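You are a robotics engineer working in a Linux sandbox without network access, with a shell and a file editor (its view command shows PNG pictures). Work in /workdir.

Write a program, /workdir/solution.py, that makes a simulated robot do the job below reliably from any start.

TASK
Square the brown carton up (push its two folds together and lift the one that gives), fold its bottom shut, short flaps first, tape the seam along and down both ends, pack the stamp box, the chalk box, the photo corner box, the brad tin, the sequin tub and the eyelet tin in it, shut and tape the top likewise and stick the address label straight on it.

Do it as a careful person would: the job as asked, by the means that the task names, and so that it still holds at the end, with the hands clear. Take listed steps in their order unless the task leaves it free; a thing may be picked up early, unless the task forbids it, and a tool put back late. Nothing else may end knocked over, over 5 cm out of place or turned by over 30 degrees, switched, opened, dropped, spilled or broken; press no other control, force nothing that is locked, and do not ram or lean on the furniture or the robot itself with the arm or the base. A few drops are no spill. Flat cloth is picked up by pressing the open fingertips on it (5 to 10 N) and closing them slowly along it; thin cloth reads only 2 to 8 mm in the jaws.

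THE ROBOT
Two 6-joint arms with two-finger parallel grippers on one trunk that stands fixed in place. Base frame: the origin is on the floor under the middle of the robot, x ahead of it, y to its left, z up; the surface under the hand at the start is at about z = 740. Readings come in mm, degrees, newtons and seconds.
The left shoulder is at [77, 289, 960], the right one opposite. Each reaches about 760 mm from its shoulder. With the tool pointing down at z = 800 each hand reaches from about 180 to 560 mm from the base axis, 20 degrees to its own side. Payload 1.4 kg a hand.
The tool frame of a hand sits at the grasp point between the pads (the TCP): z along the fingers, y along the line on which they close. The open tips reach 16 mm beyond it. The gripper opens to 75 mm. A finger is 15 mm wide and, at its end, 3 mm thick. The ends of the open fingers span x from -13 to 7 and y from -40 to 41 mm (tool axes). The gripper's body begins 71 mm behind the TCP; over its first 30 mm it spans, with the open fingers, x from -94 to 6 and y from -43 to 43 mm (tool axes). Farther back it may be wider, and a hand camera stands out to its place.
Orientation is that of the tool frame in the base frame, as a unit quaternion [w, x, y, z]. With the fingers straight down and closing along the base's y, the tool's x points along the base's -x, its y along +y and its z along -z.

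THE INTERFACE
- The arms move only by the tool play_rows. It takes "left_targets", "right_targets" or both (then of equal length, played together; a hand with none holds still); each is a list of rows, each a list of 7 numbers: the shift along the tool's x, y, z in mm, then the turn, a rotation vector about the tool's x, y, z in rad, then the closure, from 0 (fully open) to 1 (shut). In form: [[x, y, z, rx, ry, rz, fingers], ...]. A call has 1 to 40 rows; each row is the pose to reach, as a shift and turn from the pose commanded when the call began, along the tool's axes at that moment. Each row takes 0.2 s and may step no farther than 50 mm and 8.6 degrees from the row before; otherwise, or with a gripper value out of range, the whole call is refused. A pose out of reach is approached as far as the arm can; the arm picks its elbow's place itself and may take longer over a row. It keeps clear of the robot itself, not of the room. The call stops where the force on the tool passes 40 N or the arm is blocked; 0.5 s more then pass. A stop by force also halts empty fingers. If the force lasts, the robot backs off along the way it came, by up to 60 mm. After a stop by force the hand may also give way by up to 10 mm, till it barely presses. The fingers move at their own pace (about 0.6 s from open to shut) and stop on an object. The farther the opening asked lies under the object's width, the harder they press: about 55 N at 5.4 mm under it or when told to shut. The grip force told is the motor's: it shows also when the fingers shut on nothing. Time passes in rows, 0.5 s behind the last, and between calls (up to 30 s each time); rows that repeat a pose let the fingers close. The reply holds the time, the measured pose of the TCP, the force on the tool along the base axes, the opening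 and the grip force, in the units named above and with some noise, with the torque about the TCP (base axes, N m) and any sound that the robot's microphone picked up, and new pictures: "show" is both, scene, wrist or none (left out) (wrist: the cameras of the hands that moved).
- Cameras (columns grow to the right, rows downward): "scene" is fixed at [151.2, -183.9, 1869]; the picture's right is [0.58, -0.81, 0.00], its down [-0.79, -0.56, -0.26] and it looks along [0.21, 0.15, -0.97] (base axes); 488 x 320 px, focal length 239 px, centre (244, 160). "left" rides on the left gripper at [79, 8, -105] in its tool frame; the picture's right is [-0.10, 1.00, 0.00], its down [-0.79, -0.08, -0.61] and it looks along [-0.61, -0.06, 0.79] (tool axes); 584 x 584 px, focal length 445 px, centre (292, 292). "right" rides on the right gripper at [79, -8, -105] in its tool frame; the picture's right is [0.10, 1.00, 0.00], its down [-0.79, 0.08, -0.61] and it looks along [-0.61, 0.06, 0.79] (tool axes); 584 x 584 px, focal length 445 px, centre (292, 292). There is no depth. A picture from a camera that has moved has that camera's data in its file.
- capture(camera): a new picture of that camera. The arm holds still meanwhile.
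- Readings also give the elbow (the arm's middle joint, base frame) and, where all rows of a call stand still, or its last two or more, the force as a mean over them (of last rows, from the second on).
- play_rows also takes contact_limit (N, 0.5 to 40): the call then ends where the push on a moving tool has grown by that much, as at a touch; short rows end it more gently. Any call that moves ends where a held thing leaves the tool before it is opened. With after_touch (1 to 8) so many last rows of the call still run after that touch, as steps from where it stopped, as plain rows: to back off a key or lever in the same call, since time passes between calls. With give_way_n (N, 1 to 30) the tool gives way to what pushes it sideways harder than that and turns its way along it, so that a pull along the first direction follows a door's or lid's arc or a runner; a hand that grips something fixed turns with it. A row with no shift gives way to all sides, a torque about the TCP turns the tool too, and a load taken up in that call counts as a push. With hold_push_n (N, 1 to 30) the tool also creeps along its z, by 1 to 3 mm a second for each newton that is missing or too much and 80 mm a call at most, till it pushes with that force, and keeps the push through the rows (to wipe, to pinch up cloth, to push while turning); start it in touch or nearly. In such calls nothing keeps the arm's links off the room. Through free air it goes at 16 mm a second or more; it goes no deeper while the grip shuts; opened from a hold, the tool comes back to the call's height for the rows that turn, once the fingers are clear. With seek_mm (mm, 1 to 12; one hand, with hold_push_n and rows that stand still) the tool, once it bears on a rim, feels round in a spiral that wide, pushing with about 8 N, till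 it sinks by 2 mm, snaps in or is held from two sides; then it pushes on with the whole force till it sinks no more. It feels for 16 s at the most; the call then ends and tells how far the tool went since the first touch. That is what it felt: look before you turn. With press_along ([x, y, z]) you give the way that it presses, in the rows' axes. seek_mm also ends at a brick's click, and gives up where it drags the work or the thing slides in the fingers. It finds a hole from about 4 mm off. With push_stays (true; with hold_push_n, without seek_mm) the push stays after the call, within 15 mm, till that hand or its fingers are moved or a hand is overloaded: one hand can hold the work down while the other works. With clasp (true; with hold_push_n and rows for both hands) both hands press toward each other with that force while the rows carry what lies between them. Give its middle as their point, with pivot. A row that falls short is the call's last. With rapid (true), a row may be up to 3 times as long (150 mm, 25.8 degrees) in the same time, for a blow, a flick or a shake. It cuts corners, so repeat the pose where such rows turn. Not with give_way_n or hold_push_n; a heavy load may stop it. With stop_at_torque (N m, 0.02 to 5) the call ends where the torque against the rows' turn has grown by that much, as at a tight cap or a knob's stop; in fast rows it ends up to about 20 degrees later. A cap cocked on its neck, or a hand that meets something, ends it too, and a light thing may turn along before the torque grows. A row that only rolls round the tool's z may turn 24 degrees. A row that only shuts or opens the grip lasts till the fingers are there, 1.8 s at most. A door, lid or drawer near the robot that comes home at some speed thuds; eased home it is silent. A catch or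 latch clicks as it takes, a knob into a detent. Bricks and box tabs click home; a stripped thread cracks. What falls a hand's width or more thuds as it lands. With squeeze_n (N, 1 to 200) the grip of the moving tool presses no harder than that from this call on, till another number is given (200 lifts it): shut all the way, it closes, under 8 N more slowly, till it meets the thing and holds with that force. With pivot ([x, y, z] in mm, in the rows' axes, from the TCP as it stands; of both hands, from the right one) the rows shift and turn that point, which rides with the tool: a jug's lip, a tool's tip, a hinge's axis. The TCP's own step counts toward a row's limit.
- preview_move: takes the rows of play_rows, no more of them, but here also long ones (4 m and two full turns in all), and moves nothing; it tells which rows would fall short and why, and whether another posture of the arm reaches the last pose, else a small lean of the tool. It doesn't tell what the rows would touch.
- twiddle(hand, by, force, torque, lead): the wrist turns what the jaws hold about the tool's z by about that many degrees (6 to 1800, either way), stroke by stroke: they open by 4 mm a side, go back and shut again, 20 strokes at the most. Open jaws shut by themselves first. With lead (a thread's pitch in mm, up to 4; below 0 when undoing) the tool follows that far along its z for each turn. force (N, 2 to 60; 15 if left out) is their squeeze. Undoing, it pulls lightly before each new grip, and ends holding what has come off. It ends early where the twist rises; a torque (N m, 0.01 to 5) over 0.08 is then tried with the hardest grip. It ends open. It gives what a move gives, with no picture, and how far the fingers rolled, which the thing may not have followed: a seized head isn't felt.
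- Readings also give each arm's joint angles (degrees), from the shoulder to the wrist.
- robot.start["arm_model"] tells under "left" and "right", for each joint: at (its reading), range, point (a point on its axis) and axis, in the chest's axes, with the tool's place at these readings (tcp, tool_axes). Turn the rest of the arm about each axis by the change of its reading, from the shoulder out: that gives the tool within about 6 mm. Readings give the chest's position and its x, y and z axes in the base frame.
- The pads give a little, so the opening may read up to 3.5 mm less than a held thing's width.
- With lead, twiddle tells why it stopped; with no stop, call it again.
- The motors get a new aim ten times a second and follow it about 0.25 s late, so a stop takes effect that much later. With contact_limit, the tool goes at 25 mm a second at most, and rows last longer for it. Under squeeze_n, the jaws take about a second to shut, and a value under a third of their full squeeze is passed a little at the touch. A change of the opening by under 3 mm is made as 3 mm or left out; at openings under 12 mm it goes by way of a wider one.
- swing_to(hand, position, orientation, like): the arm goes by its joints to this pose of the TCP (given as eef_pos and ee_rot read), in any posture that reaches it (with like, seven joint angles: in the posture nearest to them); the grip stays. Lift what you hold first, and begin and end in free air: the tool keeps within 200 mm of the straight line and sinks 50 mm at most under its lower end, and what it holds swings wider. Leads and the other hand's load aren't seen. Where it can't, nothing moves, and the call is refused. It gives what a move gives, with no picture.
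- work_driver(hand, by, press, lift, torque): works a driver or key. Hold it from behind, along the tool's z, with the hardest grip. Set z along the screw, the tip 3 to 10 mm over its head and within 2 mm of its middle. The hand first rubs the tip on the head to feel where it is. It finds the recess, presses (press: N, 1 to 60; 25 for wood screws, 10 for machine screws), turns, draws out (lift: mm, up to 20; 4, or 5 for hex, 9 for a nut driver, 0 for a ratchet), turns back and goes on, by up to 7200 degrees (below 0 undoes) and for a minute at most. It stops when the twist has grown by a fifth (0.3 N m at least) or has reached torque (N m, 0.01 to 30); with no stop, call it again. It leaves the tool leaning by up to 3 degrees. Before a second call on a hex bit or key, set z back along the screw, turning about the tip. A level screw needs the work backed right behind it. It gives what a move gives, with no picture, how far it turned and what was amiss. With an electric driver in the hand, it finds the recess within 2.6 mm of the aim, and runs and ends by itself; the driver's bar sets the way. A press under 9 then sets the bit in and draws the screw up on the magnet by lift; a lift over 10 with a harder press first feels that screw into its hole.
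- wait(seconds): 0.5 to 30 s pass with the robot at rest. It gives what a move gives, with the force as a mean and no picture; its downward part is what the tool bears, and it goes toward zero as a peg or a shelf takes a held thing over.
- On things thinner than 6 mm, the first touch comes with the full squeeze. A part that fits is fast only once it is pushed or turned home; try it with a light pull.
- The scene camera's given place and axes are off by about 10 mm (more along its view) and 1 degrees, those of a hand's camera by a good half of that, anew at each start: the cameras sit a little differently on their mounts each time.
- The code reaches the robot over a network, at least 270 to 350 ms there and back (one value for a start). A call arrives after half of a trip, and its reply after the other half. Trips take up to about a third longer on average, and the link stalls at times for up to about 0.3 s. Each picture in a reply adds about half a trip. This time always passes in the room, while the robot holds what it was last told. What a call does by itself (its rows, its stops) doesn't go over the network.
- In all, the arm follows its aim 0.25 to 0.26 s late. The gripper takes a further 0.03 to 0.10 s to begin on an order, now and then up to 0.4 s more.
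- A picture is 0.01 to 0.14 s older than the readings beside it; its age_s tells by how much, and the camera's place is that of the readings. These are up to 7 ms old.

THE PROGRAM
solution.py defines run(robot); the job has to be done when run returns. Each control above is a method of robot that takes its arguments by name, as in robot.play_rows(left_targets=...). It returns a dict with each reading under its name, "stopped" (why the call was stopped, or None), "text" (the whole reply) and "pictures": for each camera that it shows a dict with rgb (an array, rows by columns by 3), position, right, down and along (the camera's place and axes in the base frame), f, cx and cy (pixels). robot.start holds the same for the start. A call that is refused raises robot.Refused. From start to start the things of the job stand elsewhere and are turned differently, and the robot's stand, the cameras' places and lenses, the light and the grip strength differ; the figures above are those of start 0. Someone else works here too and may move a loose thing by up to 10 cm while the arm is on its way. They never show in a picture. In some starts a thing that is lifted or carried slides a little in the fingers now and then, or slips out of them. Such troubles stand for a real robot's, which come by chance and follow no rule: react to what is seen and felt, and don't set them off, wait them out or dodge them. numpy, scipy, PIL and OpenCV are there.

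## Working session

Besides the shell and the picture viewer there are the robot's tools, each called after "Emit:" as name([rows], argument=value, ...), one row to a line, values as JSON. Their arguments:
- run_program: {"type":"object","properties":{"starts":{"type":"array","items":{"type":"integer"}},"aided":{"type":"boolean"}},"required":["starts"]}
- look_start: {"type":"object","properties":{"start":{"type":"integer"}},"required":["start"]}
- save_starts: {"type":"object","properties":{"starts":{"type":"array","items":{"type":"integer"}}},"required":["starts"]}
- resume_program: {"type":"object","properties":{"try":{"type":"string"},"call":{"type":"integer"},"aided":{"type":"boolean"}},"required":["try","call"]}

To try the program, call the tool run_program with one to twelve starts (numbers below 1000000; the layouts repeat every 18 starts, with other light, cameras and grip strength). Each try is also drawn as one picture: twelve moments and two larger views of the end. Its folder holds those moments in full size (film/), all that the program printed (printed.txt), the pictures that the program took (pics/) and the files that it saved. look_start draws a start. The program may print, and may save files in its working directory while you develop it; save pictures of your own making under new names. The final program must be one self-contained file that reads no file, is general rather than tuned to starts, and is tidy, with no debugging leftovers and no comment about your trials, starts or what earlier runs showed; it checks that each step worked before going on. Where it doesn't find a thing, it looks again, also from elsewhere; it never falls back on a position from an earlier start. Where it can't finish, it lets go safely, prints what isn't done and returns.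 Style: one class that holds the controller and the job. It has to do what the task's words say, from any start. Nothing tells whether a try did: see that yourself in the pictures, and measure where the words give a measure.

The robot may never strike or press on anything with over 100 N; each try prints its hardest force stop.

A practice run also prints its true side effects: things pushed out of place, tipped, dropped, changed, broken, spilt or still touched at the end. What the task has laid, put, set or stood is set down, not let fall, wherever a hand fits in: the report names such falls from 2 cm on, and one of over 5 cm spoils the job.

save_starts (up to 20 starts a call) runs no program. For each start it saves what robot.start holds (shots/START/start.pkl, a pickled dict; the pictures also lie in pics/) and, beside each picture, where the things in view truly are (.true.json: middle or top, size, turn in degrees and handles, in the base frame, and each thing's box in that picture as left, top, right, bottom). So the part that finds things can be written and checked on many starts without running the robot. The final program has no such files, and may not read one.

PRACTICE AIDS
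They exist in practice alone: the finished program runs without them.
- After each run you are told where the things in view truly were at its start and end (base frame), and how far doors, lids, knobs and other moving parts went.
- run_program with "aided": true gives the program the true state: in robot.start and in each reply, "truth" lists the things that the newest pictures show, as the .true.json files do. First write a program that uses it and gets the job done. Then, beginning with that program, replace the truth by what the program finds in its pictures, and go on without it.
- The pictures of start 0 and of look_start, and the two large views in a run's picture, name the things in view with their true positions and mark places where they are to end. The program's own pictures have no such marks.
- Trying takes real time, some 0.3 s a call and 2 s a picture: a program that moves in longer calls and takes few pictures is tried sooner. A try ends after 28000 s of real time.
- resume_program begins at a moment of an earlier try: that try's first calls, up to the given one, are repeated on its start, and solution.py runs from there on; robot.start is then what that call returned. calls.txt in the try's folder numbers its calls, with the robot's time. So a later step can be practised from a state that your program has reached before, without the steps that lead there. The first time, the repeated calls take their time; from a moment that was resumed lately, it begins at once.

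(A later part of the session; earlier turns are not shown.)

Emit:
run_program(starts=[1,2,3,4,5,6], aided=true)

```text
start 1: the program ran to its end; ended at 828 s after 296 calls; force stops 0; side effects: none; picture: runs/114_start1/film.png
truly, at the start (base frame, mm): brown carton middle [325.0, 70.0, 743.0], turned -90.0 degrees; stamp box middle [219.0, -313.0, 755.0], turned 95.0 degrees; brown carton inside top [280.0, 70.0, 825.0], turned -90.0 degrees; chalk box middle [358.0, -280.0, 751.0], turned -110.0 degrees; photo corner box middle [498.0, -302.0, 757.0], turned 98.0 degrees; brad tin middle [348.0, -384.0, 752.0], turned -78.0 degrees; sequin tub middle [362.0, -471.0, 759.0], turned 23.0 degrees; eyelet tin middle [542.0, 438.0, 755.0], turned 54.0 degrees; address label middle [445.0, -408.0, 815.0], turned -90.0 degrees; brown carton front bottom flap middle [234.0, 70.0, 743.0], turned to 0.0 degrees (shut 90.0, open 0.0); brown carton left bottom flap middle [238.0, 100.0, 750.0], turned to 0.0 degrees (shut 90.0, open 0.0); brown carton left wall middle [325.0, 100.0, 750.0], turned to 2.0 degrees (shut 90.0, open 0.0); brown carton back bottom flap middle [234.0, -90.0, 753.0], turned to 0.0 degrees (shut 90.0, open 0.0); brown carton back wall middle [325.0, -90.0, 753.0], turned to 178.0 degrees (shut 90.0, open 0.0); label feeder middle [471.0, -408.0, 777.0], turned -90.0 degrees; brown carton left top flap middle [412.0, 100.0, 750.0], turned to 0.0 degrees (shut 90.0, open 0.0)
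truly, at the end (base frame, mm): stamp box middle [219.0, -313.0, 755.0], turned 95.0 degrees; chalk box middle [358.0, -280.0, 751.0], turned -110.0 degrees; photo corner box middle [498.0, -302.0, 757.0], turned 98.0 degrees; brad tin middle [348.0, -384.0, 752.0], turned -78.0 degrees; sequin tub middle [362.0, -471.0, 759.0], turned 23.0 degrees; eyelet tin middle [542.0, 438.0, 755.0], turned 54.0 degrees; address label middle [445.0, -408.0, 815.0], turned -90.0 degrees; red tape gun middle [387.0, 266.0, 769.0], turned -1.0 degrees; brown carton back bottom flap middle [362.0, 93.0, 964.0], turned to 8.6 degrees (shut 90.0, open 0.0); brown carton back wall middle [359.0, 98.0, 873.0], turned to 90.9 degrees (shut 90.0, open 0.0); label feeder middle [471.0, -408.0, 777.0], turned -90.0 degrees; brown carton back top flap middle [361.0, 94.0, 782.0], turned to 5.4 degrees (shut 90.0, open 0.0); brown carton front bottom flap middle [427.0, -45.0, 964.0], turned to 7.8 degrees (shut 90.0, open 0.0); brown carton left top flap middle [290.0, -27.0, 786.0], turned to -6.2 degrees (shut 90.0, open 0.0); brown carton right wall middle [495.0, 73.0, 873.0], turned to 89.1 degrees (shut 90.0, open 0.0); brown carton front top flap middle [429.0, -48.0, 782.0], turned to 3.5 degrees (shut 90.0, open 0.0)
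truly, parts that move: brown carton front bottom flap turns from 90 (shut) to 0 (open) degrees: 0 at the start, -3.7 to 19.5 on the way, 7.8 at the end; brown carton left bottom flap turns from 90 (shut) to 0 (open) degrees: 0 at the start, 0 to 131.8 on the way, 80.6 at the end; brown carton left wall turns from 90 (shut) to 0 (open) degrees: 2 at the start, 2 to 135 on the way, 89.1 at the end; brown carton back bottom flap turns from 90 (shut) to 0 (open) degrees: 0 at the start, -4.4 to 20.6 on the way, 8.6 at the end; brown carton back wall turns from 90 (shut) to 0 (open) degrees: 178 at the start, 45 to 178 on the way, 90.9 at the end; brown carton left top flap turns from 90 (shut) to 0 (open) degrees: 0 at the start, -18.7 to 2.3 on the way, -6.2 at the end; brown carton front top flap turns from 90 (shut) to 0 (open) degrees: 0 at the start, 0 to 5.3 on the way, 3.5 at the end; brown carton back top flap turns from 90 (shut) to 0 (open) degrees: 0 at the start, 0 to 5.4 on the way, 5.4 at the end
In fold_long_flaps, a flap has not taken its crease.
In fold_long_flaps, a flap has not taken its crease.
In fold_long_flaps, a flap has not taken its crease.
In fold_long_flaps, a flap has not taken its crease.
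FAILED 11 folding the bottom's long flaps
time 794.8

start 2: the program ran to its end; ended at 1329 s after 490 calls; force stops 0; side effects: swap gun is still touched; picture: runs/114_start2/film.png
truly, at the start (base frame, mm): brown carton middle [313.0, 27.0, 743.0], turned -100.0 degrees; brown carton inside top [269.0, 35.0, 825.0], turned -100.0 degrees; chalk box middle [492.0, -150.0, 752.0], turned 15.0 degrees; photo corner box middle [266.0, -284.0, 757.0], turned -134.0 degrees; brad tin middle [214.0, -496.0, 752.0], turned 18.0 degrees; sequin tub middle [471.0, -332.0, 759.0], turned 52.0 degrees; eyelet tin middle [498.0, 423.0, 755.0], turned -52.0 degrees; address label middle [412.0, -466.0, 815.0], turned -69.0 degrees; brown carton left wall middle [318.0, 57.0, 750.0], turned to 2.0 degrees (shut 90.0, open 0.0); brown carton left bottom flap middle [232.0, 73.0, 750.0], turned to 0.0 degrees (shut 90.0, open 0.0); brown carton front bottom flap middle [223.0, 44.0, 743.0], turned to 0.0 degrees (shut 90.0, open 0.0); brown carton left top flap middle [404.0, 41.0, 750.0], turned to 0.0 degrees (shut 90.0, open 0.0); brown carton front top flap middle [403.0, 11.0, 743.0], turned to 0.0 degrees (shut 90.0, open 0.0); brown carton back wall middle [284.0, -130.0, 753.0], turned to 178.0 degrees (shut 90.0, open 0.0); brown carton back bottom flap middle [194.0, -114.0, 753.0], turned to 0.0 degrees (shut 90.0, open 0.0); brown carton right wall middle [279.0, -160.0, 746.0], turned to 2.0 degrees (shut 90.0, open 0.0)
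truly, at the end (base frame, mm): brown carton middle [639.0, 31.0, 871.0], turned 2.0 degrees; stamp box middle [204.0, -378.0, 755.0], turned -36.0 degrees; brown carton inside top [636.0, 112.0, 916.0], turned 2.0 degrees; chalk box middle [336.0, -330.0, 751.0], turned -92.0 degrees; photo corner box middle [561.0, -329.0, 757.0], turned 90.0 degrees; brad tin middle [214.0, -496.0, 752.0], turned 18.0 degrees; sequin tub middle [471.0, -332.0, 759.0], turned 52.0 degrees; eyelet tin middle [498.0, 423.0, 755.0], turned -52.0 degrees; address label middle [412.0, -466.0, 815.0], turned -69.0 degrees; red tape gun middle [317.0, 541.0, 857.0], turned 101.0 degrees; brown carton left bottom flap middle [565.0, 111.0, 918.0], turned to 89.7 degrees (shut 90.0, open 0.0); brown carton left wall middle [525.0, 110.0, 871.0], turned to 89.8 degrees (shut 90.0, open 0.0); brown carton front bottom flap middle [637.0, 71.0, 922.0], turned to 89.9 degrees (shut 90.0, open 0.0); brown carton back bottom flap middle [636.0, 154.0, 922.0], turned to 89.8 degrees (shut 90.0, open 0.0); brown carton left top flap middle [523.0, 110.0, 784.0], turned to -1.7 degrees (shut 90.0, open 0.0); brown carton back wall middle [634.0, 194.0, 871.0], turned to 90.2 degrees (shut 90.0, open 0.0)
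truly, parts that move: brown carton left wall turns from 90 (shut) to 0 (open) degrees: 2 at the start, 2 to 135 on the way, 89.8 at the end; brown carton left bottom flap turns from 90 (shut) to 0 (open) degrees: 0 at the start, -0.3 to 127.9 on the way, 89.7 at the end; brown carton front bottom flap turns from 90 (shut) to 0 (open) degrees: 0 at the start, -4.2 to 90.3 on the way, 89.9 at the end; brown carton left top flap turns from 90 (shut) to 0 (open) degrees: 0 at the start, -16.7 to 2.8 on the way, -1.7 at the end; brown carton front top flap turns from 90 (shut) to 0 (open) degrees: 0 at the start, 0 to 12 on the way, 5.1 at the end; brown carton back wall turns from 90 (shut) to 0 (open) degrees: 178 at the start, 45 to 178 on the way, 90.2 at the end; brown carton back bottom flap turns from 90 (shut) to 0 (open) degrees: 0 at the start, -4.4 to 90.3 on the way, 89.8 at the end; brown carton right wall turns from 90 (shut) to 0 (open) degrees: 2 at the start, 2 to 135 on the way, 89.8 at the end
In stand_up, the right hand cannot reach [ 127. -116. 1081.].
In fold_long_flaps, a flap has not taken its crease.
In fold_long_flaps, a flap has not taken its crease.
In fold_long_flaps, a flap has not taken its crease.
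In tape_seam, the tape has a gap.
In tape_seam, the tape has a gap.
In tape_seam, there is no room for taping.
In tape_seam, there is no room for taping.
FAILED 12 taping the bottom
time 1304.9
In tidy_up, the left hand cannot reach [355. 268. 809.].
In tidy_up, the left hand cannot reach [355. 268. 809.].
In tidy_up, the left hand cannot reach [355. 268. 809.].
In tidy_up, the left hand cannot reach [355. 268. 809.].

start 3: the program ran to its end; ended at 1309 s after 478 calls; force stops 0; side effects: none; picture: runs/114_start3/film.png
truly, at the start (base frame, mm): brown carton middle [294.0, 114.0, 743.0], turned -80.0 degrees; stamp box middle [389.0, -346.0, 755.0], turned -177.0 degrees; brown carton inside top [250.0, 106.0, 825.0], turned -80.0 degrees; chalk box middle [588.0, -211.0, 751.0], turned -75.0 degrees; photo corner box middle [292.0, -281.0, 757.0], turned -161.0 degrees; brad tin middle [242.0, -440.0, 752.0], turned 110.0 degrees; sequin tub middle [332.0, -457.0, 759.0], turned 123.0 degrees; eyelet tin middle [638.0, 382.0, 755.0], turned 112.0 degrees; address label middle [489.0, -401.0, 815.0], turned -88.0 degrees; brown carton back wall middle [321.0, -44.0, 753.0], turned to 178.0 degrees (shut 90.0, open 0.0); brown carton back bottom flap middle [231.0, -59.0, 753.0], turned to 0.0 degrees (shut 90.0, open 0.0); brown carton front bottom flap middle [204.0, 98.0, 743.0], turned to 0.0 degrees (shut 90.0, open 0.0); brown carton left wall middle [289.0, 144.0, 750.0], turned to 2.0 degrees (shut 90.0, open 0.0); brown carton left bottom flap middle [203.0, 129.0, 750.0], turned to 0.0 degrees (shut 90.0, open 0.0); brown carton right wall middle [327.0, -74.0, 746.0], turned to 2.0 degrees (shut 90.0, open 0.0); brown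 carton back top flap middle [411.0, -28.0, 753.0], turned to 0.0 degrees (shut 90.0, open 0.0)
truly, at the end (base frame, mm): stamp box middle [389.0, -346.0, 755.0], turned -177.0 degrees; brown carton inside top [380.0, 82.0, 918.0], turned 38.0 degrees; chalk box middle [439.0, -273.0, 751.0], turned 149.0 degrees; photo corner box middle [292.0, -281.0, 757.0], turned -161.0 degrees; brad tin middle [242.0, -440.0, 752.0], turned 110.0 degrees; sequin tub middle [332.0, -457.0, 759.0], turned 123.0 degrees; eyelet tin middle [638.0, 382.0, 755.0], turned 112.0 degrees; address label middle [489.0, -401.0, 815.0], turned -88.0 degrees; brown carton back wall middle [335.0, 150.0, 873.0], turned to 92.4 degrees (shut 90.0, open 0.0); brown carton back bottom flap middle [360.0, 118.0, 924.0], turned to 90.0 degrees (shut 90.0, open 0.0); red tape gun middle [393.0, 355.0, 769.0], turned 18.0 degrees; brown carton back top flap middle [336.0, 148.0, 782.0], turned to 3.8 degrees (shut 90.0, open 0.0); brown carton right bottom flap middle [438.0, 129.0, 920.0], turned to 89.9 degrees (shut 90.0, open 0.0); brown carton right wall middle [471.0, 153.0, 873.0], turned to 87.6 degrees (shut 90.0, open 0.0); label feeder middle [515.0, -400.0, 777.0], turned -88.0 degrees; brown carton front bottom flap middle [405.0, 49.0, 923.0], turned to 90.2 degrees (shut 90.0, open 0.0)
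truly, parts that move: brown carton back wall turns from 90 (shut) to 0 (open) degrees: 178 at the start, 45 to 178 on the way, 92.4 at the end; brown carton back bottom flap turns from 90 (shut) to 0 (open) degrees: 0 at the start, -1.2 to 90.3 on the way, 90 at the end; brown carton front bottom flap turns from 90 (shut) to 0 (open) degrees: 0 at the start, -1.8 to 90.3 on the way, 90.2 at the end; brown carton left wall turns from 90 (shut) to 0 (open) degrees: 2 at the start, 2 to 135 on the way, 87.6 at the end; brown carton left bottom flap turns from 90 (shut) to 0 (open) degrees: 0 at the start, -0.8 to 135 on the way, 89.9 at the end; brown carton right wall turns from 90 (shut) to 0 (open) degrees: 2 at the start, 2 to 135 on the way, 87.6 at the end; brown carton back top flap turns from 90 (shut) to 0 (open) degrees: 0 at the start, 0 to 13.2 on the way, 3.8 at the end; brown carton left top flap turns from 90 (shut) to 0 (open) degrees: 0 at the start, -8.4 to 3.1 on the way, -0.9 at the end
In tape_seam, the tape has a gap.
In tape_seam, the flaps do not go down.
In tape_seam, the tape has a gap.
In tape_seam, the tape has a gap.
FAILED 12 taping the bottom
time 1272.1

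start 4: the program ran to its end; ended at 1480 s after 534 calls; force stops 0; side effects: none; picture: runs/114_start4/film.png
truly, at the start (base frame, mm): brown carton middle [431.0, 120.0, 743.0], turned -91.0 degrees; stamp box middle [368.0, -372.0, 755.0], turned -114.0 degrees; brown carton inside top [386.0, 121.0, 825.0], turned -91.0 degrees; chalk box middle [536.0, -197.0, 751.0], turned -91.0 degrees; photo corner box middle [649.0, 14.0, 758.0], turned -108.0 degrees; brad tin middle [497.0, -379.0, 752.0], turned -57.0 degrees; sequin tub middle [464.0, -174.0, 759.0], turned 63.0 degrees; eyelet tin middle [569.0, 547.0, 755.0], turned 162.0 degrees; address label middle [600.0, -330.0, 815.0], turned -92.0 degrees; brown carton back bottom flap middle [335.0, -37.0, 753.0], turned to 0.0 degrees (shut 90.0, open 0.0); brown carton back wall middle [427.0, -40.0, 753.0], turned to 178.0 degrees (shut 90.0, open 0.0); brown carton left bottom flap middle [344.0, 153.0, 750.0], turned to 0.0 degrees (shut 90.0, open 0.0); brown carton front bottom flap middle [339.0, 123.0, 743.0], turned to 0.0 degrees (shut 90.0, open 0.0); brown carton left wall middle [431.0, 150.0, 750.0], turned to 2.0 degrees (shut 90.0, open 0.0); brown carton back top flap middle [518.0, -42.0, 753.0], turned to 0.0 degrees (shut 90.0, open 0.0); brown carton left top flap middle [519.0, 148.0, 750.0], turned to 0.0 degrees (shut 90.0, open 0.0)
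truly, at the end (base frame, mm): brown carton middle [324.0, 6.0, 794.0], turned 118.0 degrees; address label middle [600.0, -330.0, 815.0], turned -92.0 degrees; brown carton right top flap middle [342.0, 145.0, 881.0], turned to -1.2 degrees (shut 90.0, open 0.0); brown carton right wall middle [343.0, 144.0, 794.0], turned to 89.0 degrees (shut 90.0, open 0.0); red tape gun middle [468.0, 403.0, 769.0], turned 8.0 degrees; brown carton back top flap middle [464.0, 84.0, 885.0], turned to 5.5 degrees (shut 90.0, open 0.0); brown carton left top flap middle [449.0, -52.0, 881.0], turned to 0.5 degrees (shut 90.0, open 0.0); brown carton front top flap middle [325.0, 6.0, 885.0], turned to 0.4 degrees (shut 90.0, open 0.0); brown carton back wall middle [467.0, 86.0, 794.0], turned to 91.0 degrees (shut 90.0, open 0.0); brown carton left wall middle [449.0, -53.0, 794.0], turned to 89.0 degrees (shut 90.0, open 0.0); label feeder middle [626.0, -331.0, 777.0], turned -92.0 degrees
truly, parts that move: brown carton back bottom flap turns from 90 (shut) to 0 (open) degrees: 0 at the start, -3.6 to 90.3 on the way, 90 at the end; brown carton back wall turns from 90 (shut) to 0 (open) degrees: 178 at the start, 45 to 178 on the way, 91 at the end; brown carton left bottom flap turns from 90 (shut) to 0 (open) degrees: 0 at the start, 0 to 130.9 on the way, 89.7 at the end; brown carton front bottom flap turns from 90 (shut) to 0 (open) degrees: 0 at the start, -6.1 to 90.3 on the way, 90 at the end; brown carton left wall turns from 90 (shut) to 0 (open) degrees: 2 at the start, 2 to 135 on the way, 89 at the end; brown carton back top flap turns from 90 (shut) to 0 (open) degrees: 0 at the start, 0 to 10.4 on the way, 5.5 at the end; brown carton left top flap turns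 from 90 (shut) to 0 (open) degrees: 0 at the start, -4.5 to 3.1 on the way, 0.5 at the end; brown carton right wall turns from 90 (shut) to 0 (open) degrees: 2 at the start, 2 to 135 on the way, 89 at the end
In pack, the fingers do not get round the brad tin.
In fold_short_flaps, the flap is not between the fingers.
In fold_short_flaps, the flap is not between the fingers.
In fold_short_flaps, a flap has not taken its crease.
In fold_short_flaps, the flap is not between the fingers.
FAILED 22 folding the top's short flaps
time 1448.7

start 5: the program ran to its end; ended at 1191 s after 420 calls; force stops 0; side effects: swap carton back bottom is still touched; swap carton front bottom is still touched; swap gun is still touched; picture: runs/114_start5/film.png
truly, at the start (base frame, mm): stamp box middle [375.0, -326.0, 755.0], turned 76.0 degrees; brown carton inside top [342.0, 30.0, 825.0], turned -101.0 degrees; chalk box middle [336.0, -433.0, 751.0], turned -77.0 degrees; photo corner box middle [589.0, 1.0, 758.0], turned -76.0 degrees; brad tin middle [458.0, -380.0, 752.0], turned -150.0 degrees; sequin tub middle [598.0, -255.0, 760.0], turned 132.0 degrees; eyelet tin middle [671.0, 257.0, 755.0], turned 134.0 degrees; address label middle [618.0, -450.0, 815.0], turned -94.0 degrees; red tape gun middle [421.0, 232.0, 769.0], turned 1.0 degrees; brown carton left bottom flap middle [306.0, 68.0, 750.0], turned to 0.0 degrees (shut 90.0, open 0.0); brown carton right wall middle [349.0, -165.0, 746.0], turned to 2.0 degrees (shut 90.0, open 0.0); brown carton left wall middle [391.0, 51.0, 750.0], turned to 2.0 degrees (shut 90.0, open 0.0); brown carton front bottom flap middle [296.0, 39.0, 743.0], turned to 0.0 degrees (shut 90.0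, open 0.0); brown carton back bottom flap middle [265.0, -118.0, 753.0], turned to 0.0 degrees (shut 90.0, open 0.0); brown carton right top flap middle [435.0, -182.0, 746.0], turned to -0.0 degrees (shut 90.0, open 0.0); brown carton back wall middle [355.0, -135.0, 753.0], turned to 178.0 degrees (shut 90.0, open 0.0)
truly, at the end (base frame, mm): brown carton middle [457.0, -17.0, 873.0], turned 34.0 degrees; brown carton inside top [411.0, 51.0, 916.0], turned 34.0 degrees; chalk box middle [336.0, -433.0, 751.0], turned -77.0 degrees; photo corner box middle [562.0, 330.0, 757.0], turned 1.0 degrees; brad tin middle [458.0, -380.0, 752.0], turned -150.0 degrees; sequin tub middle [598.0, -255.0, 760.0], turned 132.0 degrees; eyelet tin middle [619.0, 391.0, 755.0], turned 176.0 degrees; address label middle [618.0, -450.0, 815.0], turned -94.0 degrees; brown carton front bottom flap middle [435.0, 16.0, 933.0], turned to 76.3 degrees (shut 90.0, open 0.0); brown carton back bottom flap middle [393.0, 90.0, 931.0], turned to 77.2 degrees (shut 90.0, open 0.0); brown carton left bottom flap middle [356.0, 12.0, 919.0], turned to 89.4 degrees (shut 90.0, open 0.0); brown carton right bottom flap middle [472.0, 94.0, 919.0], turned to 89.4 degrees (shut 90.0, open 0.0); red tape gun middle [190.0, -114.0, 1043.0], turned -25.0 degrees; brown carton left wall middle [321.0, -10.0, 872.0], turned to 87.5 degrees (shut 90.0, open 0.0); brown carton back wall middle [371.0, 122.0, 871.0], turned to 92.5 degrees (shut 90.0, open 0.0); brown carton back top flap middle [377.0, 113.0, 781.0], turned to 14.0 degrees (shut 90.0, open 0.0)
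truly, parts that move: brown carton left bottom flap turns from 90 (shut) to 0 (open) degrees: 0 at the start, -1.1 to 133.3 on the way, 89.4 at the end; brown carton right wall turns from 90 (shut) to 0 (open) degrees: 2 at the start, 2 to 135 on the way, 87.5 at the end; brown carton left wall turns from 90 (shut) to 0 (open) degrees: 2 at the start, 2 to 135 on the way, 87.5 at the end; brown carton front bottom flap turns from 90 (shut) to 0 (open) degrees: 0 at the start, -3.5 to 90.3 on the way, 76.3 at the end; brown carton back bottom flap turns from 90 (shut) to 0 (open) degrees: 0 at the start, -1.8 to 90.3 on the way, 77.2 at the end; brown carton right top flap turns from 90 (shut) to 0 (open) degrees: -0 at the start, -0 to -0 on the way, 0 at the end; brown carton back wall turns from 90 (shut) to 0 (open) degrees: 178 at the start, 45 to 178 on the way, 92.5 at the end; brown carton back top flap turns from 90 (shut) to 0 (open) degrees: 0 at the start, 0 to 14 on the way, 14 at the end
In clear_away, the photo corner box is not between the fingers.
In fold_short_flaps, a move was stopped (a pose was out of reach).
In fold_long_flaps, the long flaps spring back too far.
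In tape_seam, the tape has a gap.
In tape_seam, a move was stopped (a pose was out of reach).
While letting go, a move was stopped (a pose was out of reach).
In tape_seam, a move was stopped (a pose was out of reach).
While letting go, a move was stopped (a pose was out of reach).
In tape_seam, a move was stopped (a pose was out of reach).
While letting go, a move was stopped (a pose was out of reach).
FAILED 12 taping the bottom
time 1185.4
In tidy_up, the left hand cannot reach [373. 211. 811.].
While letting go, a move was stopped (a pose was out of reach).
In tidy_up, the left hand cannot reach [373. 211. 811.].
While letting go, a move was stopped (a pose was out of reach).
In tidy_up, the left hand cannot reach [373. 211. 811.].
While letting go, a move was stopped (a pose was out of reach).
In tidy_up, the left hand cannot reach [373. 211. 811.].
While letting go, a move was stopped (a pose was out of reach).

start 6: the program ran to its end; ended at 1838 s after 599 calls; force stops 0; side effects: none; picture: runs/114_start6/film.png
truly, at the start (base frame, mm): brown carton middle [410.0, 116.0, 743.0], turned -80.0 degrees; stamp box middle [370.0, -229.0, 755.0], turned 179.0 degrees; brown carton inside top [366.0, 109.0, 825.0], turned -80.0 degrees; chalk box middle [332.0, -416.0, 751.0], turned -32.0 degrees; photo corner box middle [531.0, -206.0, 758.0], turned -72.0 degrees; brad tin middle [527.0, -468.0, 752.0], turned 127.0 degrees; sequin tub middle [438.0, -360.0, 759.0], turned 22.0 degrees; eyelet tin middle [667.0, 333.0, 755.0], turned -106.0 degrees; address label middle [597.0, -345.0, 815.0], turned -79.0 degrees; brown carton left bottom flap middle [319.0, 131.0, 750.0], turned to 0.0 degrees (shut 90.0, open 0.0); brown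 carton front bottom flap middle [320.0, 100.0, 743.0], turned to 0.0 degrees (shut 90.0, open 0.0); brown carton right bottom flap middle [357.0, -86.0, 746.0], turned to -0.0 degrees (shut 90.0, open 0.0); brown carton left wall middle [405.0, 146.0, 750.0], turned to 2.0 degrees (shut 90.0, open 0.0); brown carton back bottom flap middle [348.0, -57.0, 753.0], turned to 0.0 degrees (shut 90.0, open 0.0); brown carton right wall middle [443.0, -71.0, 746.0], turned to 2.0 degrees (shut 90.0, open 0.0); brown carton back wall middle [438.0, -41.0, 753.0], turned to 178.0 degrees (shut 90.0, open 0.0)
truly, at the end (base frame, mm): brown carton middle [410.0, 62.0, 794.0], turned 28.0 degrees; address label middle [463.0, -46.0, 846.0], turned -63.0 degrees; red tape gun middle [422.0, 356.0, 769.0], turned -17.0 degrees; brown carton left wall middle [349.0, -62.0, 794.0], turned to 89.5 degrees (shut 90.0, open 0.0); brown carton left top flap middle [385.0, -43.0, 841.0], turned to 90.0 degrees (shut 90.0, open 0.0); brown carton back top flap middle [468.0, -46.0, 844.0], turned to 90.3 degrees (shut 90.0, open 0.0); brown carton front top flap middle [429.0, 26.0, 845.0], turned to 90.0 degrees (shut 90.0, open 0.0); brown carton back wall middle [487.0, -82.0, 794.0], turned to 90.5 degrees (shut 90.0, open 0.0); label feeder middle [623.0, -340.0, 777.0], turned -79.0 degrees
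truly, parts that move: brown carton left bottom flap turns from 90 (shut) to 0 (open) degrees: 0 at the start, 0 to 135 on the way, 89.7 at the end; brown carton front bottom flap turns from 90 (shut) to 0 (open) degrees: 0 at the start, -2.5 to 90.3 on the way, 90 at the end; brown carton right bottom flap turns from 90 (shut) to 0 (open) degrees: -0 at the start, -0 to 135.2 on the way, 89.7 at the end; brown carton left wall turns from 90 (shut) to 0 (open) degrees: 2 at the start, 2 to 135 on the way, 89.5 at the end; brown carton back bottom flap turns from 90 (shut) to 0 (open) degrees: 0 at the start, -2.5 to 90.3 on the way, 90 at the end; brown carton right wall turns from 90 (shut) to 0 (open) degrees: 2 at the start, 2 to 135 on the way, 89.5 at the end; brown carton back wall turns from 90 (shut) to 0 (open) degrees: 178 at the start, 45 to 178 on the way, 90.5 at the end; brown carton left top flap turns from 90 (shut) to 0 (open) degrees: 0 at the start, -3.5 to 138.6 on the way, 90 at the end
In fold_long_flaps, a flap has not taken its crease.
time 1837.6
```

```bash
cd /workdir; ls; ls runs | tail -20; wc -l src/*.py; ls runs/114_start1
```

```text
__pycache__
dev
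pics
runs
shots
solution.py
src
start0
truth_tab.py
v
105_start3
105_start6
105_start7
105_start8
105_start9
106_start0
106_start10
107_start0
108_start0
109_start0
110_start0
111_start0
112_start0
113_start0
114_start1
114_start2
114_start3
114_start4
114_start5
114_start6
   306 src/a_geometry.py
    77 src/b_sight.py
   147 src/c_things.py
   267 src/d_motion.py
   220 src/e_look.py
   109 src/f_find.py
   246 src/g_handle.py
   150 src/h_carton.py
   151 src/i_flaps.py
   153 src/j_tape.py
    50 src/k_pack.py
    89 src/l_label.py
    67 src/y_job.py
     4 src/z_run.py
  2036 total
calls.txt
dev.txt
film
film.png
log.pkl
pics
printed.txt
solution.py
states2.pkl
```

```bash
cd /workdir; cat src/i_flaps.py
```

```text
    # --------------------------------------------------------------- the flaps

    def plan_pinch(self, sides, states):
        """How a hand can take one of some flaps by its faces and follow it through states of the carton.

        Gives the hand, a function for its aim in the state of a number, and the room that it has.
        """
        solids = [panels(state) for state in states]
        clear = {hand: self.room(hand, 0.4, ("box",), True) for hand in HANDS}
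        others = {side: [stacked([block for name, block in blocks.items() if not name.endswith(str(side))]) for blocks in solids] for side in sides}

        def aim(grasp, number, grip=1.0, back=0.0, press=0.0):
            _, side, yaw, tilt, along = grasp
            flap = solids[number][f"box upper {side}"]
            R = flap.axes @ down(yaw, tilt)
            return Aim(flap.centre + flap.axes @ vec(0, along * (flap.half[1] - 18), 15) - back * R[:, 2], R, grip, -press * Z)

        def rooms(grasp):
            for number, back in [(0, 60), (-1, 60)] + [(number, 0) for number in range(0, len(states), 2)]:
                p, R = aim(grasp, number, 1.0, back)[:2]
                yield clear[grasp[0]](p, R)
                yield 3 * gap_to_blocks(moved(hand_balls(0.4), p, R), others[grasp[1]][number])
        grasps = product(HANDS, sides, (-90, 90), (0, 15, 30, 45, 60), (-1, -0.6, -0.3, 0, 0.3, 0.6, 1))
        grasp, room = roomiest([(0.1 * abs(grasp[3] - 35) + 2.5 * abs(grasp[4]), grasp) for grasp in grasps], rooms, 40)
        return grasp[0], lambda *how: aim(grasp, *how), room

    def pinch(self, hand, aim, room):
        if room < 0:
            raise Trouble("no hand reaches the flap")
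        self.rest(OTHER[hand])
        self.contact[hand] = np.zeros(3)
        self.travel(hand, *aim(0, 0.4, 60)[:3])
        self.go(hand, aim(0, 0.4), speed=80, exact=True)
        self.grip(hand, 1.0, squeeze_n=200)
        if not 1.2 < self.width(hand) < 7:
            raise Trouble("the flap is not between the fingers")

    def unpinch(self, hand, aim):
        self.grip(hand, 0.5)
        self.go(hand, aim, speed=100)
        self.contact[hand] = FINGERTIP

    def drag(self, place):
        """Drags the standing carton by a long flap to a place; either end of its seam may come to point that way."""
        for _ in range(5):
            self.set_box(facing(self.box, place[2]))
            start = vec(*self.box[:3])
            if np.all(np.abs(place - start) < (12, 12, 4)):
                return
            for part in (1, 0.5):
                states = [self.box._replace(x=x, y=y, yaw=yaw) for x, y, yaw in np.linspace(start, start + part * (place - start), 9)]
                hand, aim, room = self.plan_pinch((1, 3), states)
                if room > 10:
                    break
            self.pinch(hand, aim, room)
            self.doubts = states[4::4]
            self.go(hand, *[aim(number) for number in range(1, 9)], speed=70, rest=2)
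            self.set_box(states[-1])
            self.unpinch(hand, aim(8, 0.5, 60))
            self.inspect()
        raise Trouble("the carton does not follow the fingers")

    def plan_crease(self, box, side):
        return self.plan_pinch([side], [folded(box, [side], angle) for angle in np.linspace(box.upper[side], 42, 7)])

    def crease(self, sides):
        """Bends flaps half way in, one by one, while pressing the carton down; after that they fold without pushing it away."""
        fresh = [side for side in sides if self.box.upper[side] < 8]
        for side in fresh:
            hand, aim, room = self.plan_crease(self.box, side)
            self.pinch(hand, aim, room)
            self.set_box(folded(self.box, [side], 18))
            self.go(hand, *[aim(number, 1.0, 0, 7) for number in range(7)], speed=60, rest=3)
            if self.miss(hand)[2] > 8:
                self.go(hand, aim(6, 1.0, 0, 12), rest=3)
            self.go(hand, aim(4, 1.0, 0, 3), aim(2), speed=60)
            self.unpinch(hand, aim(2, 0.5, 60))
        if fresh:
            self.inspect()
        if min(self.box.upper[sides]) < 8:
            raise Trouble("a flap has not taken its crease")

    def flap_aim(self, side, angle, R, radius, off=0.0, push=0.0):
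        """Shut fingertips on the outer face of a flap that is folded by an angle."""
        flap = panels(folded(self.box, [side], angle))[f"box upper {side}"]
        return Aim(tip_at(flap.centre + flap.axes @ vec(4 + off, 0, radius - FLAP / 2), R), R, 1.0, -push * flap.axes[:, 0])

    def fold_short_flaps(self):
        """Bends both short flaps far into the carton and keeps them there till they have set."""
        self.set_box(facing(self.box, -60))
        if np.any(np.abs(vec(*self.box[:3]) - self.work_place(-60)) > (25, 30, 10)):
            self.drag(self.work_place(-60))
        self.crease([0, 2])

        def aim(hand, swing, angle, off=0.0):
            lean = np.interp(angle, (0, 90, 120, 150), (50, 45, 38, 24))
            R = turn(Z, self.box.yaw + 90 + swing) @ frame(vec(0.1, -SIDE[hand] * sin(lean), -cos(lean)), SIDE[hand] * Y)
            return self.flap_aim(1 + SIDE[hand], angle, R, 58, off)
        swings, options = {}, [(0.7 * abs(swing), swing) for swing in range(-30, 31, 5)]
        for hand in HANDS:
            room = self.room(hand, 1.0, ("box",), True)
            swings[hand] = roomiest(options, lambda swing: (room(*aim(hand, swing, *step)) for step in ((5, 18), (55, 60), (150,))), 50)[0]
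        stage = lambda *how: [aim(hand, swings[hand], *how) for hand in HANDS]
        self.begin(stage(min(self.box.upper[::2]) - 8, 18))
        self.doubts = [folded(self.box, [0, 2], 85)]
        self.both(*[stage(angle) for angle in np.linspace(min(self.box.upper[::2]) - 8, 150, 11)], speed=80, rest=2, exact=True)
        self.pause(60)
        self.both(*[stage(angle) for angle in np.linspace(150, 75, 5)], stage(55, 60), speed=80)
        self.inspect(*self.doubts, self.box)
        if min(self.box.upper[::2]) < 60:
            raise Trouble("the short flaps spring back too far")
        self.choose_taping_place()

    def flap_angle(self, hand, side):
        """How far a flap is folded if the hand's fingertips lie on it."""
        flap = panels(folded(self.box, [side], 0))[f"box upper {side}"]
        out, _, up = (self.touch_point(hand) - flap.centre) @ flap.axes + FLAP / 2 * Z
        return np.degrees(np.arctan2(-out, up) + 4 / np.hypot(out, up))

    def fold_long_flaps(self):
        """Brings the carton to where it will be taped, and presses both long flaps shut; they stay more than half folded."""
        x, y, yaw = self.taping_place
        there = facing(self.box, yaw)._replace(x=x, y=y, yaw=yaw)
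        if any(there.upper[side] < 8 and self.plan_crease(there, side)[2] < 12 for side in (1, 3)):
            self.drag(self.work_place(10))
            self.crease([1, 3])
        self.drag(self.taping_place)
        self.crease([1, 3])

        def aim(hand, yaw, tilt, angle, push=0.0, off=0.0):
            R = down(self.box.yaw + yaw, tilt, -SIDE[hand] * np.interp(angle, (0, 90), (40, 30)))
            return self.flap_aim(2 - SIDE[hand], angle, R, 68, off, push)
        leans, options = {}, [(0.5 * abs(yaw) + 0.5 * abs(tilt - 30), (yaw, tilt)) for yaw in range(-40, 41, 10) for tilt in range(10, 56, 5)]
        for hand in HANDS:
            room = self.room(hand, 1.0, ("box",), True)
            leans[hand] = roomiest(options, lambda lean: (room(*aim(hand, *lean, *step)) for step in ((5, 0, 25), (30, 0, 50), (90,))), 60)[0]
        stages = lambda *steps: [[aim(hand, *leans[hand], *step) for hand in HANDS] for step in steps]
        angle, push = min(self.box.upper[1::2]), 4.0
        self.begin(*stages((angle - 6, 0, 25)))
        self.doubts = [folded(self.box, [1, 3], 53)]
        self.both(*stages((angle - 4,)), speed=50, rest=2, exact=True)
        while angle < 86 and push < 12:
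            self.both(*stages((min(angle + 14, 92), push)), speed=40, rest=3)
            before, angle = angle, np.mean([self.flap_angle(hand, 2 - SIDE[hand]) for hand in HANDS])
            push += 1.0 * (angle < before + 7)
        self.pause(10)
        self.both(*stages((70, 3), (45,), (30, 0, 50)), speed=60)
        self.inspect(*self.doubts, self.box)
        if min(self.box.upper[1::2]) < 42:
            raise Trouble("the long flaps spring back too far")
```

```bash
cd /workdir; cat runs/114_start1/dev.txt | cut -c1-220 | tail -40; cat dev/g7.py; cat dev/lg.py
```

```text
find_things 0-33
park_gun 33-45
  [54] box [383.  44. -91.   2.] [0. 0. 0. 0.] q0.99 err[-0.9 -1.5  0. ] -0.5 W2/178 B0/-0/0/0 T0/-/0/-
  [63] box [405.  59. -90.   1.] [0. 0. 0. 0.] q0.99 err[-1.2 -2.8  0. ] -0.2 W2/178 B0/-/0/0 T0/-/0/0
  crack -0.5
  [75] box [404.  71. -92.  23.] [0. 0. 0. 0.] q0.99 err[-1.6 -1.1  0. ] 0.3 W23/157 B0/0/1/0 T0/-/0/0
  [90] box [409.  12. -93.  89.] [0. 0. 0. 0.] q0.98 err[ 2.5 -2.2  0. ] 0.2 W89/91 B0/0/-/0 T-/-/-/0
square_up 45-90
  [102] box [386.  13. -91.  89.] [0. 0. 0. 0.] q0.95 err[-1.6 -0.8 -1. ] 0.3 W89/91 B0/0/1/0 T-/-/-/-
stand_up 90-102
  [113] box [398.   5. -59.  83.] [0. 0. 0. 0.] q0.98 err[ 0.3 -2.1 -1. ] 0.4 W84/96 B0/0/-0/0 T1/-/-/-
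  [132] box [398.   2. -58.  82.] [12.  0. 11.  0.] q0.98 err[ 1.5 -1.7 -1. ] 1.4 W83/- B14/14/-1/-1 T1/-/-/-
  [142] box [410.  -3. -54.  86.] [85.  0. 85.  0.] q0.97 err[ 2.6 -1.7 -1. ] 1.5 W88/- B81/78/-1/-1 T1/-/-/-
fold_short_flaps 102-142
  [153] box [385.  21.  31.  88.] [85.  0. 85.  0.] q0.98 err[ 2.2 -1.3 -1. ] -0.2 W88/92 B80/78/-1/-0 T-/-/-/0
  [174] box [394.  21.  28.  88.] [85.  4. 85.  5.] q0.98 err[-1.6 -4.8 -1. ] -0.2 W89/91 B81/78/6/8 T-/-/-/2
In fold_long_flaps, a flap has not taken its crease.
  [183] box [392.  22.  28.  88.] [85.  5. 85.  5.] q0.97 err[-4.1 -3.9 -1. ] -0.1 W89/91 B81/78/6/8 T-/-/-/-
  [194] box [378.  20.  31.  88.] [85.  3. 85.  5.] q0.98 err[-3.3 -3.3 -1. ] 0.7 W89/91 B80/78/6/5 T-/-/-/2
  [215] box [383.  23.  28.  86.] [85.  4. 85.  6.] q0.97 err[-7.2 -8.  -1. ] -0.4 W89/91 B81/78/8/8 T-/-/-/4
In fold_long_flaps, a flap has not taken its crease.
  [224] box [381.  22.  28.  85.] [85.  7. 85.  9.] q0.97 err[-10.3  -9.4  -1. ] -0.4 W89/91 B81/78/8/8 T-6/-/-/-
  [237] box [392.  16.  25.  86.] [85.  4. 85.  6.] q0.96 err[-6.4 -8.7 -1. ] 0.2 W89/91 B80/80/8/8 T-/-/-/3
In fold_long_flaps, a flap has not taken its crease.
  [246] box [393.  15.  25.  86.] [85.  4. 85.  6.] q0.96 err[-5.1 -9.1 -1. ] 0.4 W89/91 B80/80/8/8 T-/-/-/3
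  [257] box [382.  16.  30.  85.] [85.  1. 85.  6.] q0.96 err[-8.  -9.6 -1. ] 0.1 W89/91 B80/78/8/6 T-/-/-/3
  [278] box [391.  20.  26.  86.] [85.  6. 85.  5.] q0.96 err[-7.3 -5.6 -1. ] 0.4 W89/91 B81/78/8/9 T-/-/-/5
In fold_long_flaps, a flap has not taken its crease.
fold_long_flaps 142-283
FAILED 11 folding the bottom's long flaps
time 794.8
tidy_up 283-296
import builtins
def print(*a,**k):
    s=' '.join(str(x) for x in a)
    with open('dev.txt','a') as f:f.write(s+'\n')
    if s.startswith(('In ','FAILED','Not done','While','The ','Traceback','time')) or 'Error' in s:builtins.print(s[:230] if 'Error' not in s else s)
def gun_err(j,tag):
    if 'truth' not in j.reading:return
    j.note(j.robot.capture(camera='scene'));t=j.robot.T.get('red tape gun')
    if t and t['n']==j.robot.n and 'handles' in t:
        p,R=j.pose('left');h=j.held['left'];G=R@h.axes;o=p+R@h.origin
        print('  gun',tag,'handle',(t['handles'][0]-o)@G,'middle',(t['centre']-o)@G-GUN_MIDDLE,'tilt',t['tilt'])
_roll=Job.roll
def roll(j,*a,**k):
    _roll(j,*a,**k);print('   ',j.robot.n,a[1:3],j.roller().round(),j.steering.round(),np.round(j.reading['left_wrist_force']@turn(Z,j.box.yaw)))
    if a[1:3] in((-130,-46),(80,12)):gun_err(j,a[1])
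Job.roll=roll
_bl=Job.bare_length
def bl(j):b=_bl(j);print('  bare',b);return b
Job.bare_length=bl
_cf=Job.crack_folds
def cf(j,d):print('  crack',d);return _cf(j,d)
Job.crack_folds=cf
_li=Job.look_inside
def li(j):_li(j);print('  inside',[n for n in ITEMS if n in j.blocks and within(plan_of(j.box),j.blocks[n].centre[:2])])
Job.look_inside=li
_fl=Job.find_laid_label
def fl(j):p=_fl(j);print('  label',p if p is None else np.r_[(vec(*p[:2],0)-top_of(j.box))@turn(Z,j.box.yaw)[:,:2],p[2]-j.box.yaw]);return p
Job.find_laid_label=fl
def experiment(j):
    steps_until(j,26)
    if j.stage<26:j.attempt(j.tidy_up)
exec(open('lib2.py').read())
run=sys.argv[1];L,S,blind=loadrun(run)
for n in range(int(sys.argv[2]),int(sys.argv[3])+1):
    l=L['log'][n];j=job_at(run,n);r=j.reading
    hs=[h for h in HANDS if h+'_targets' in l[1]]
    print(n,l[0][:4],*[f"{h[0]}{len(l[1][h+'_targets'])} {j.touch_point(h).round()} e{j.miss(h).round()} F{np.round(r[h+'_wrist_force'])} w{j.width(h):.0f}".replace('.','').replace('  ',' ') for h in hs],l[2]['stopped'] or '')
```

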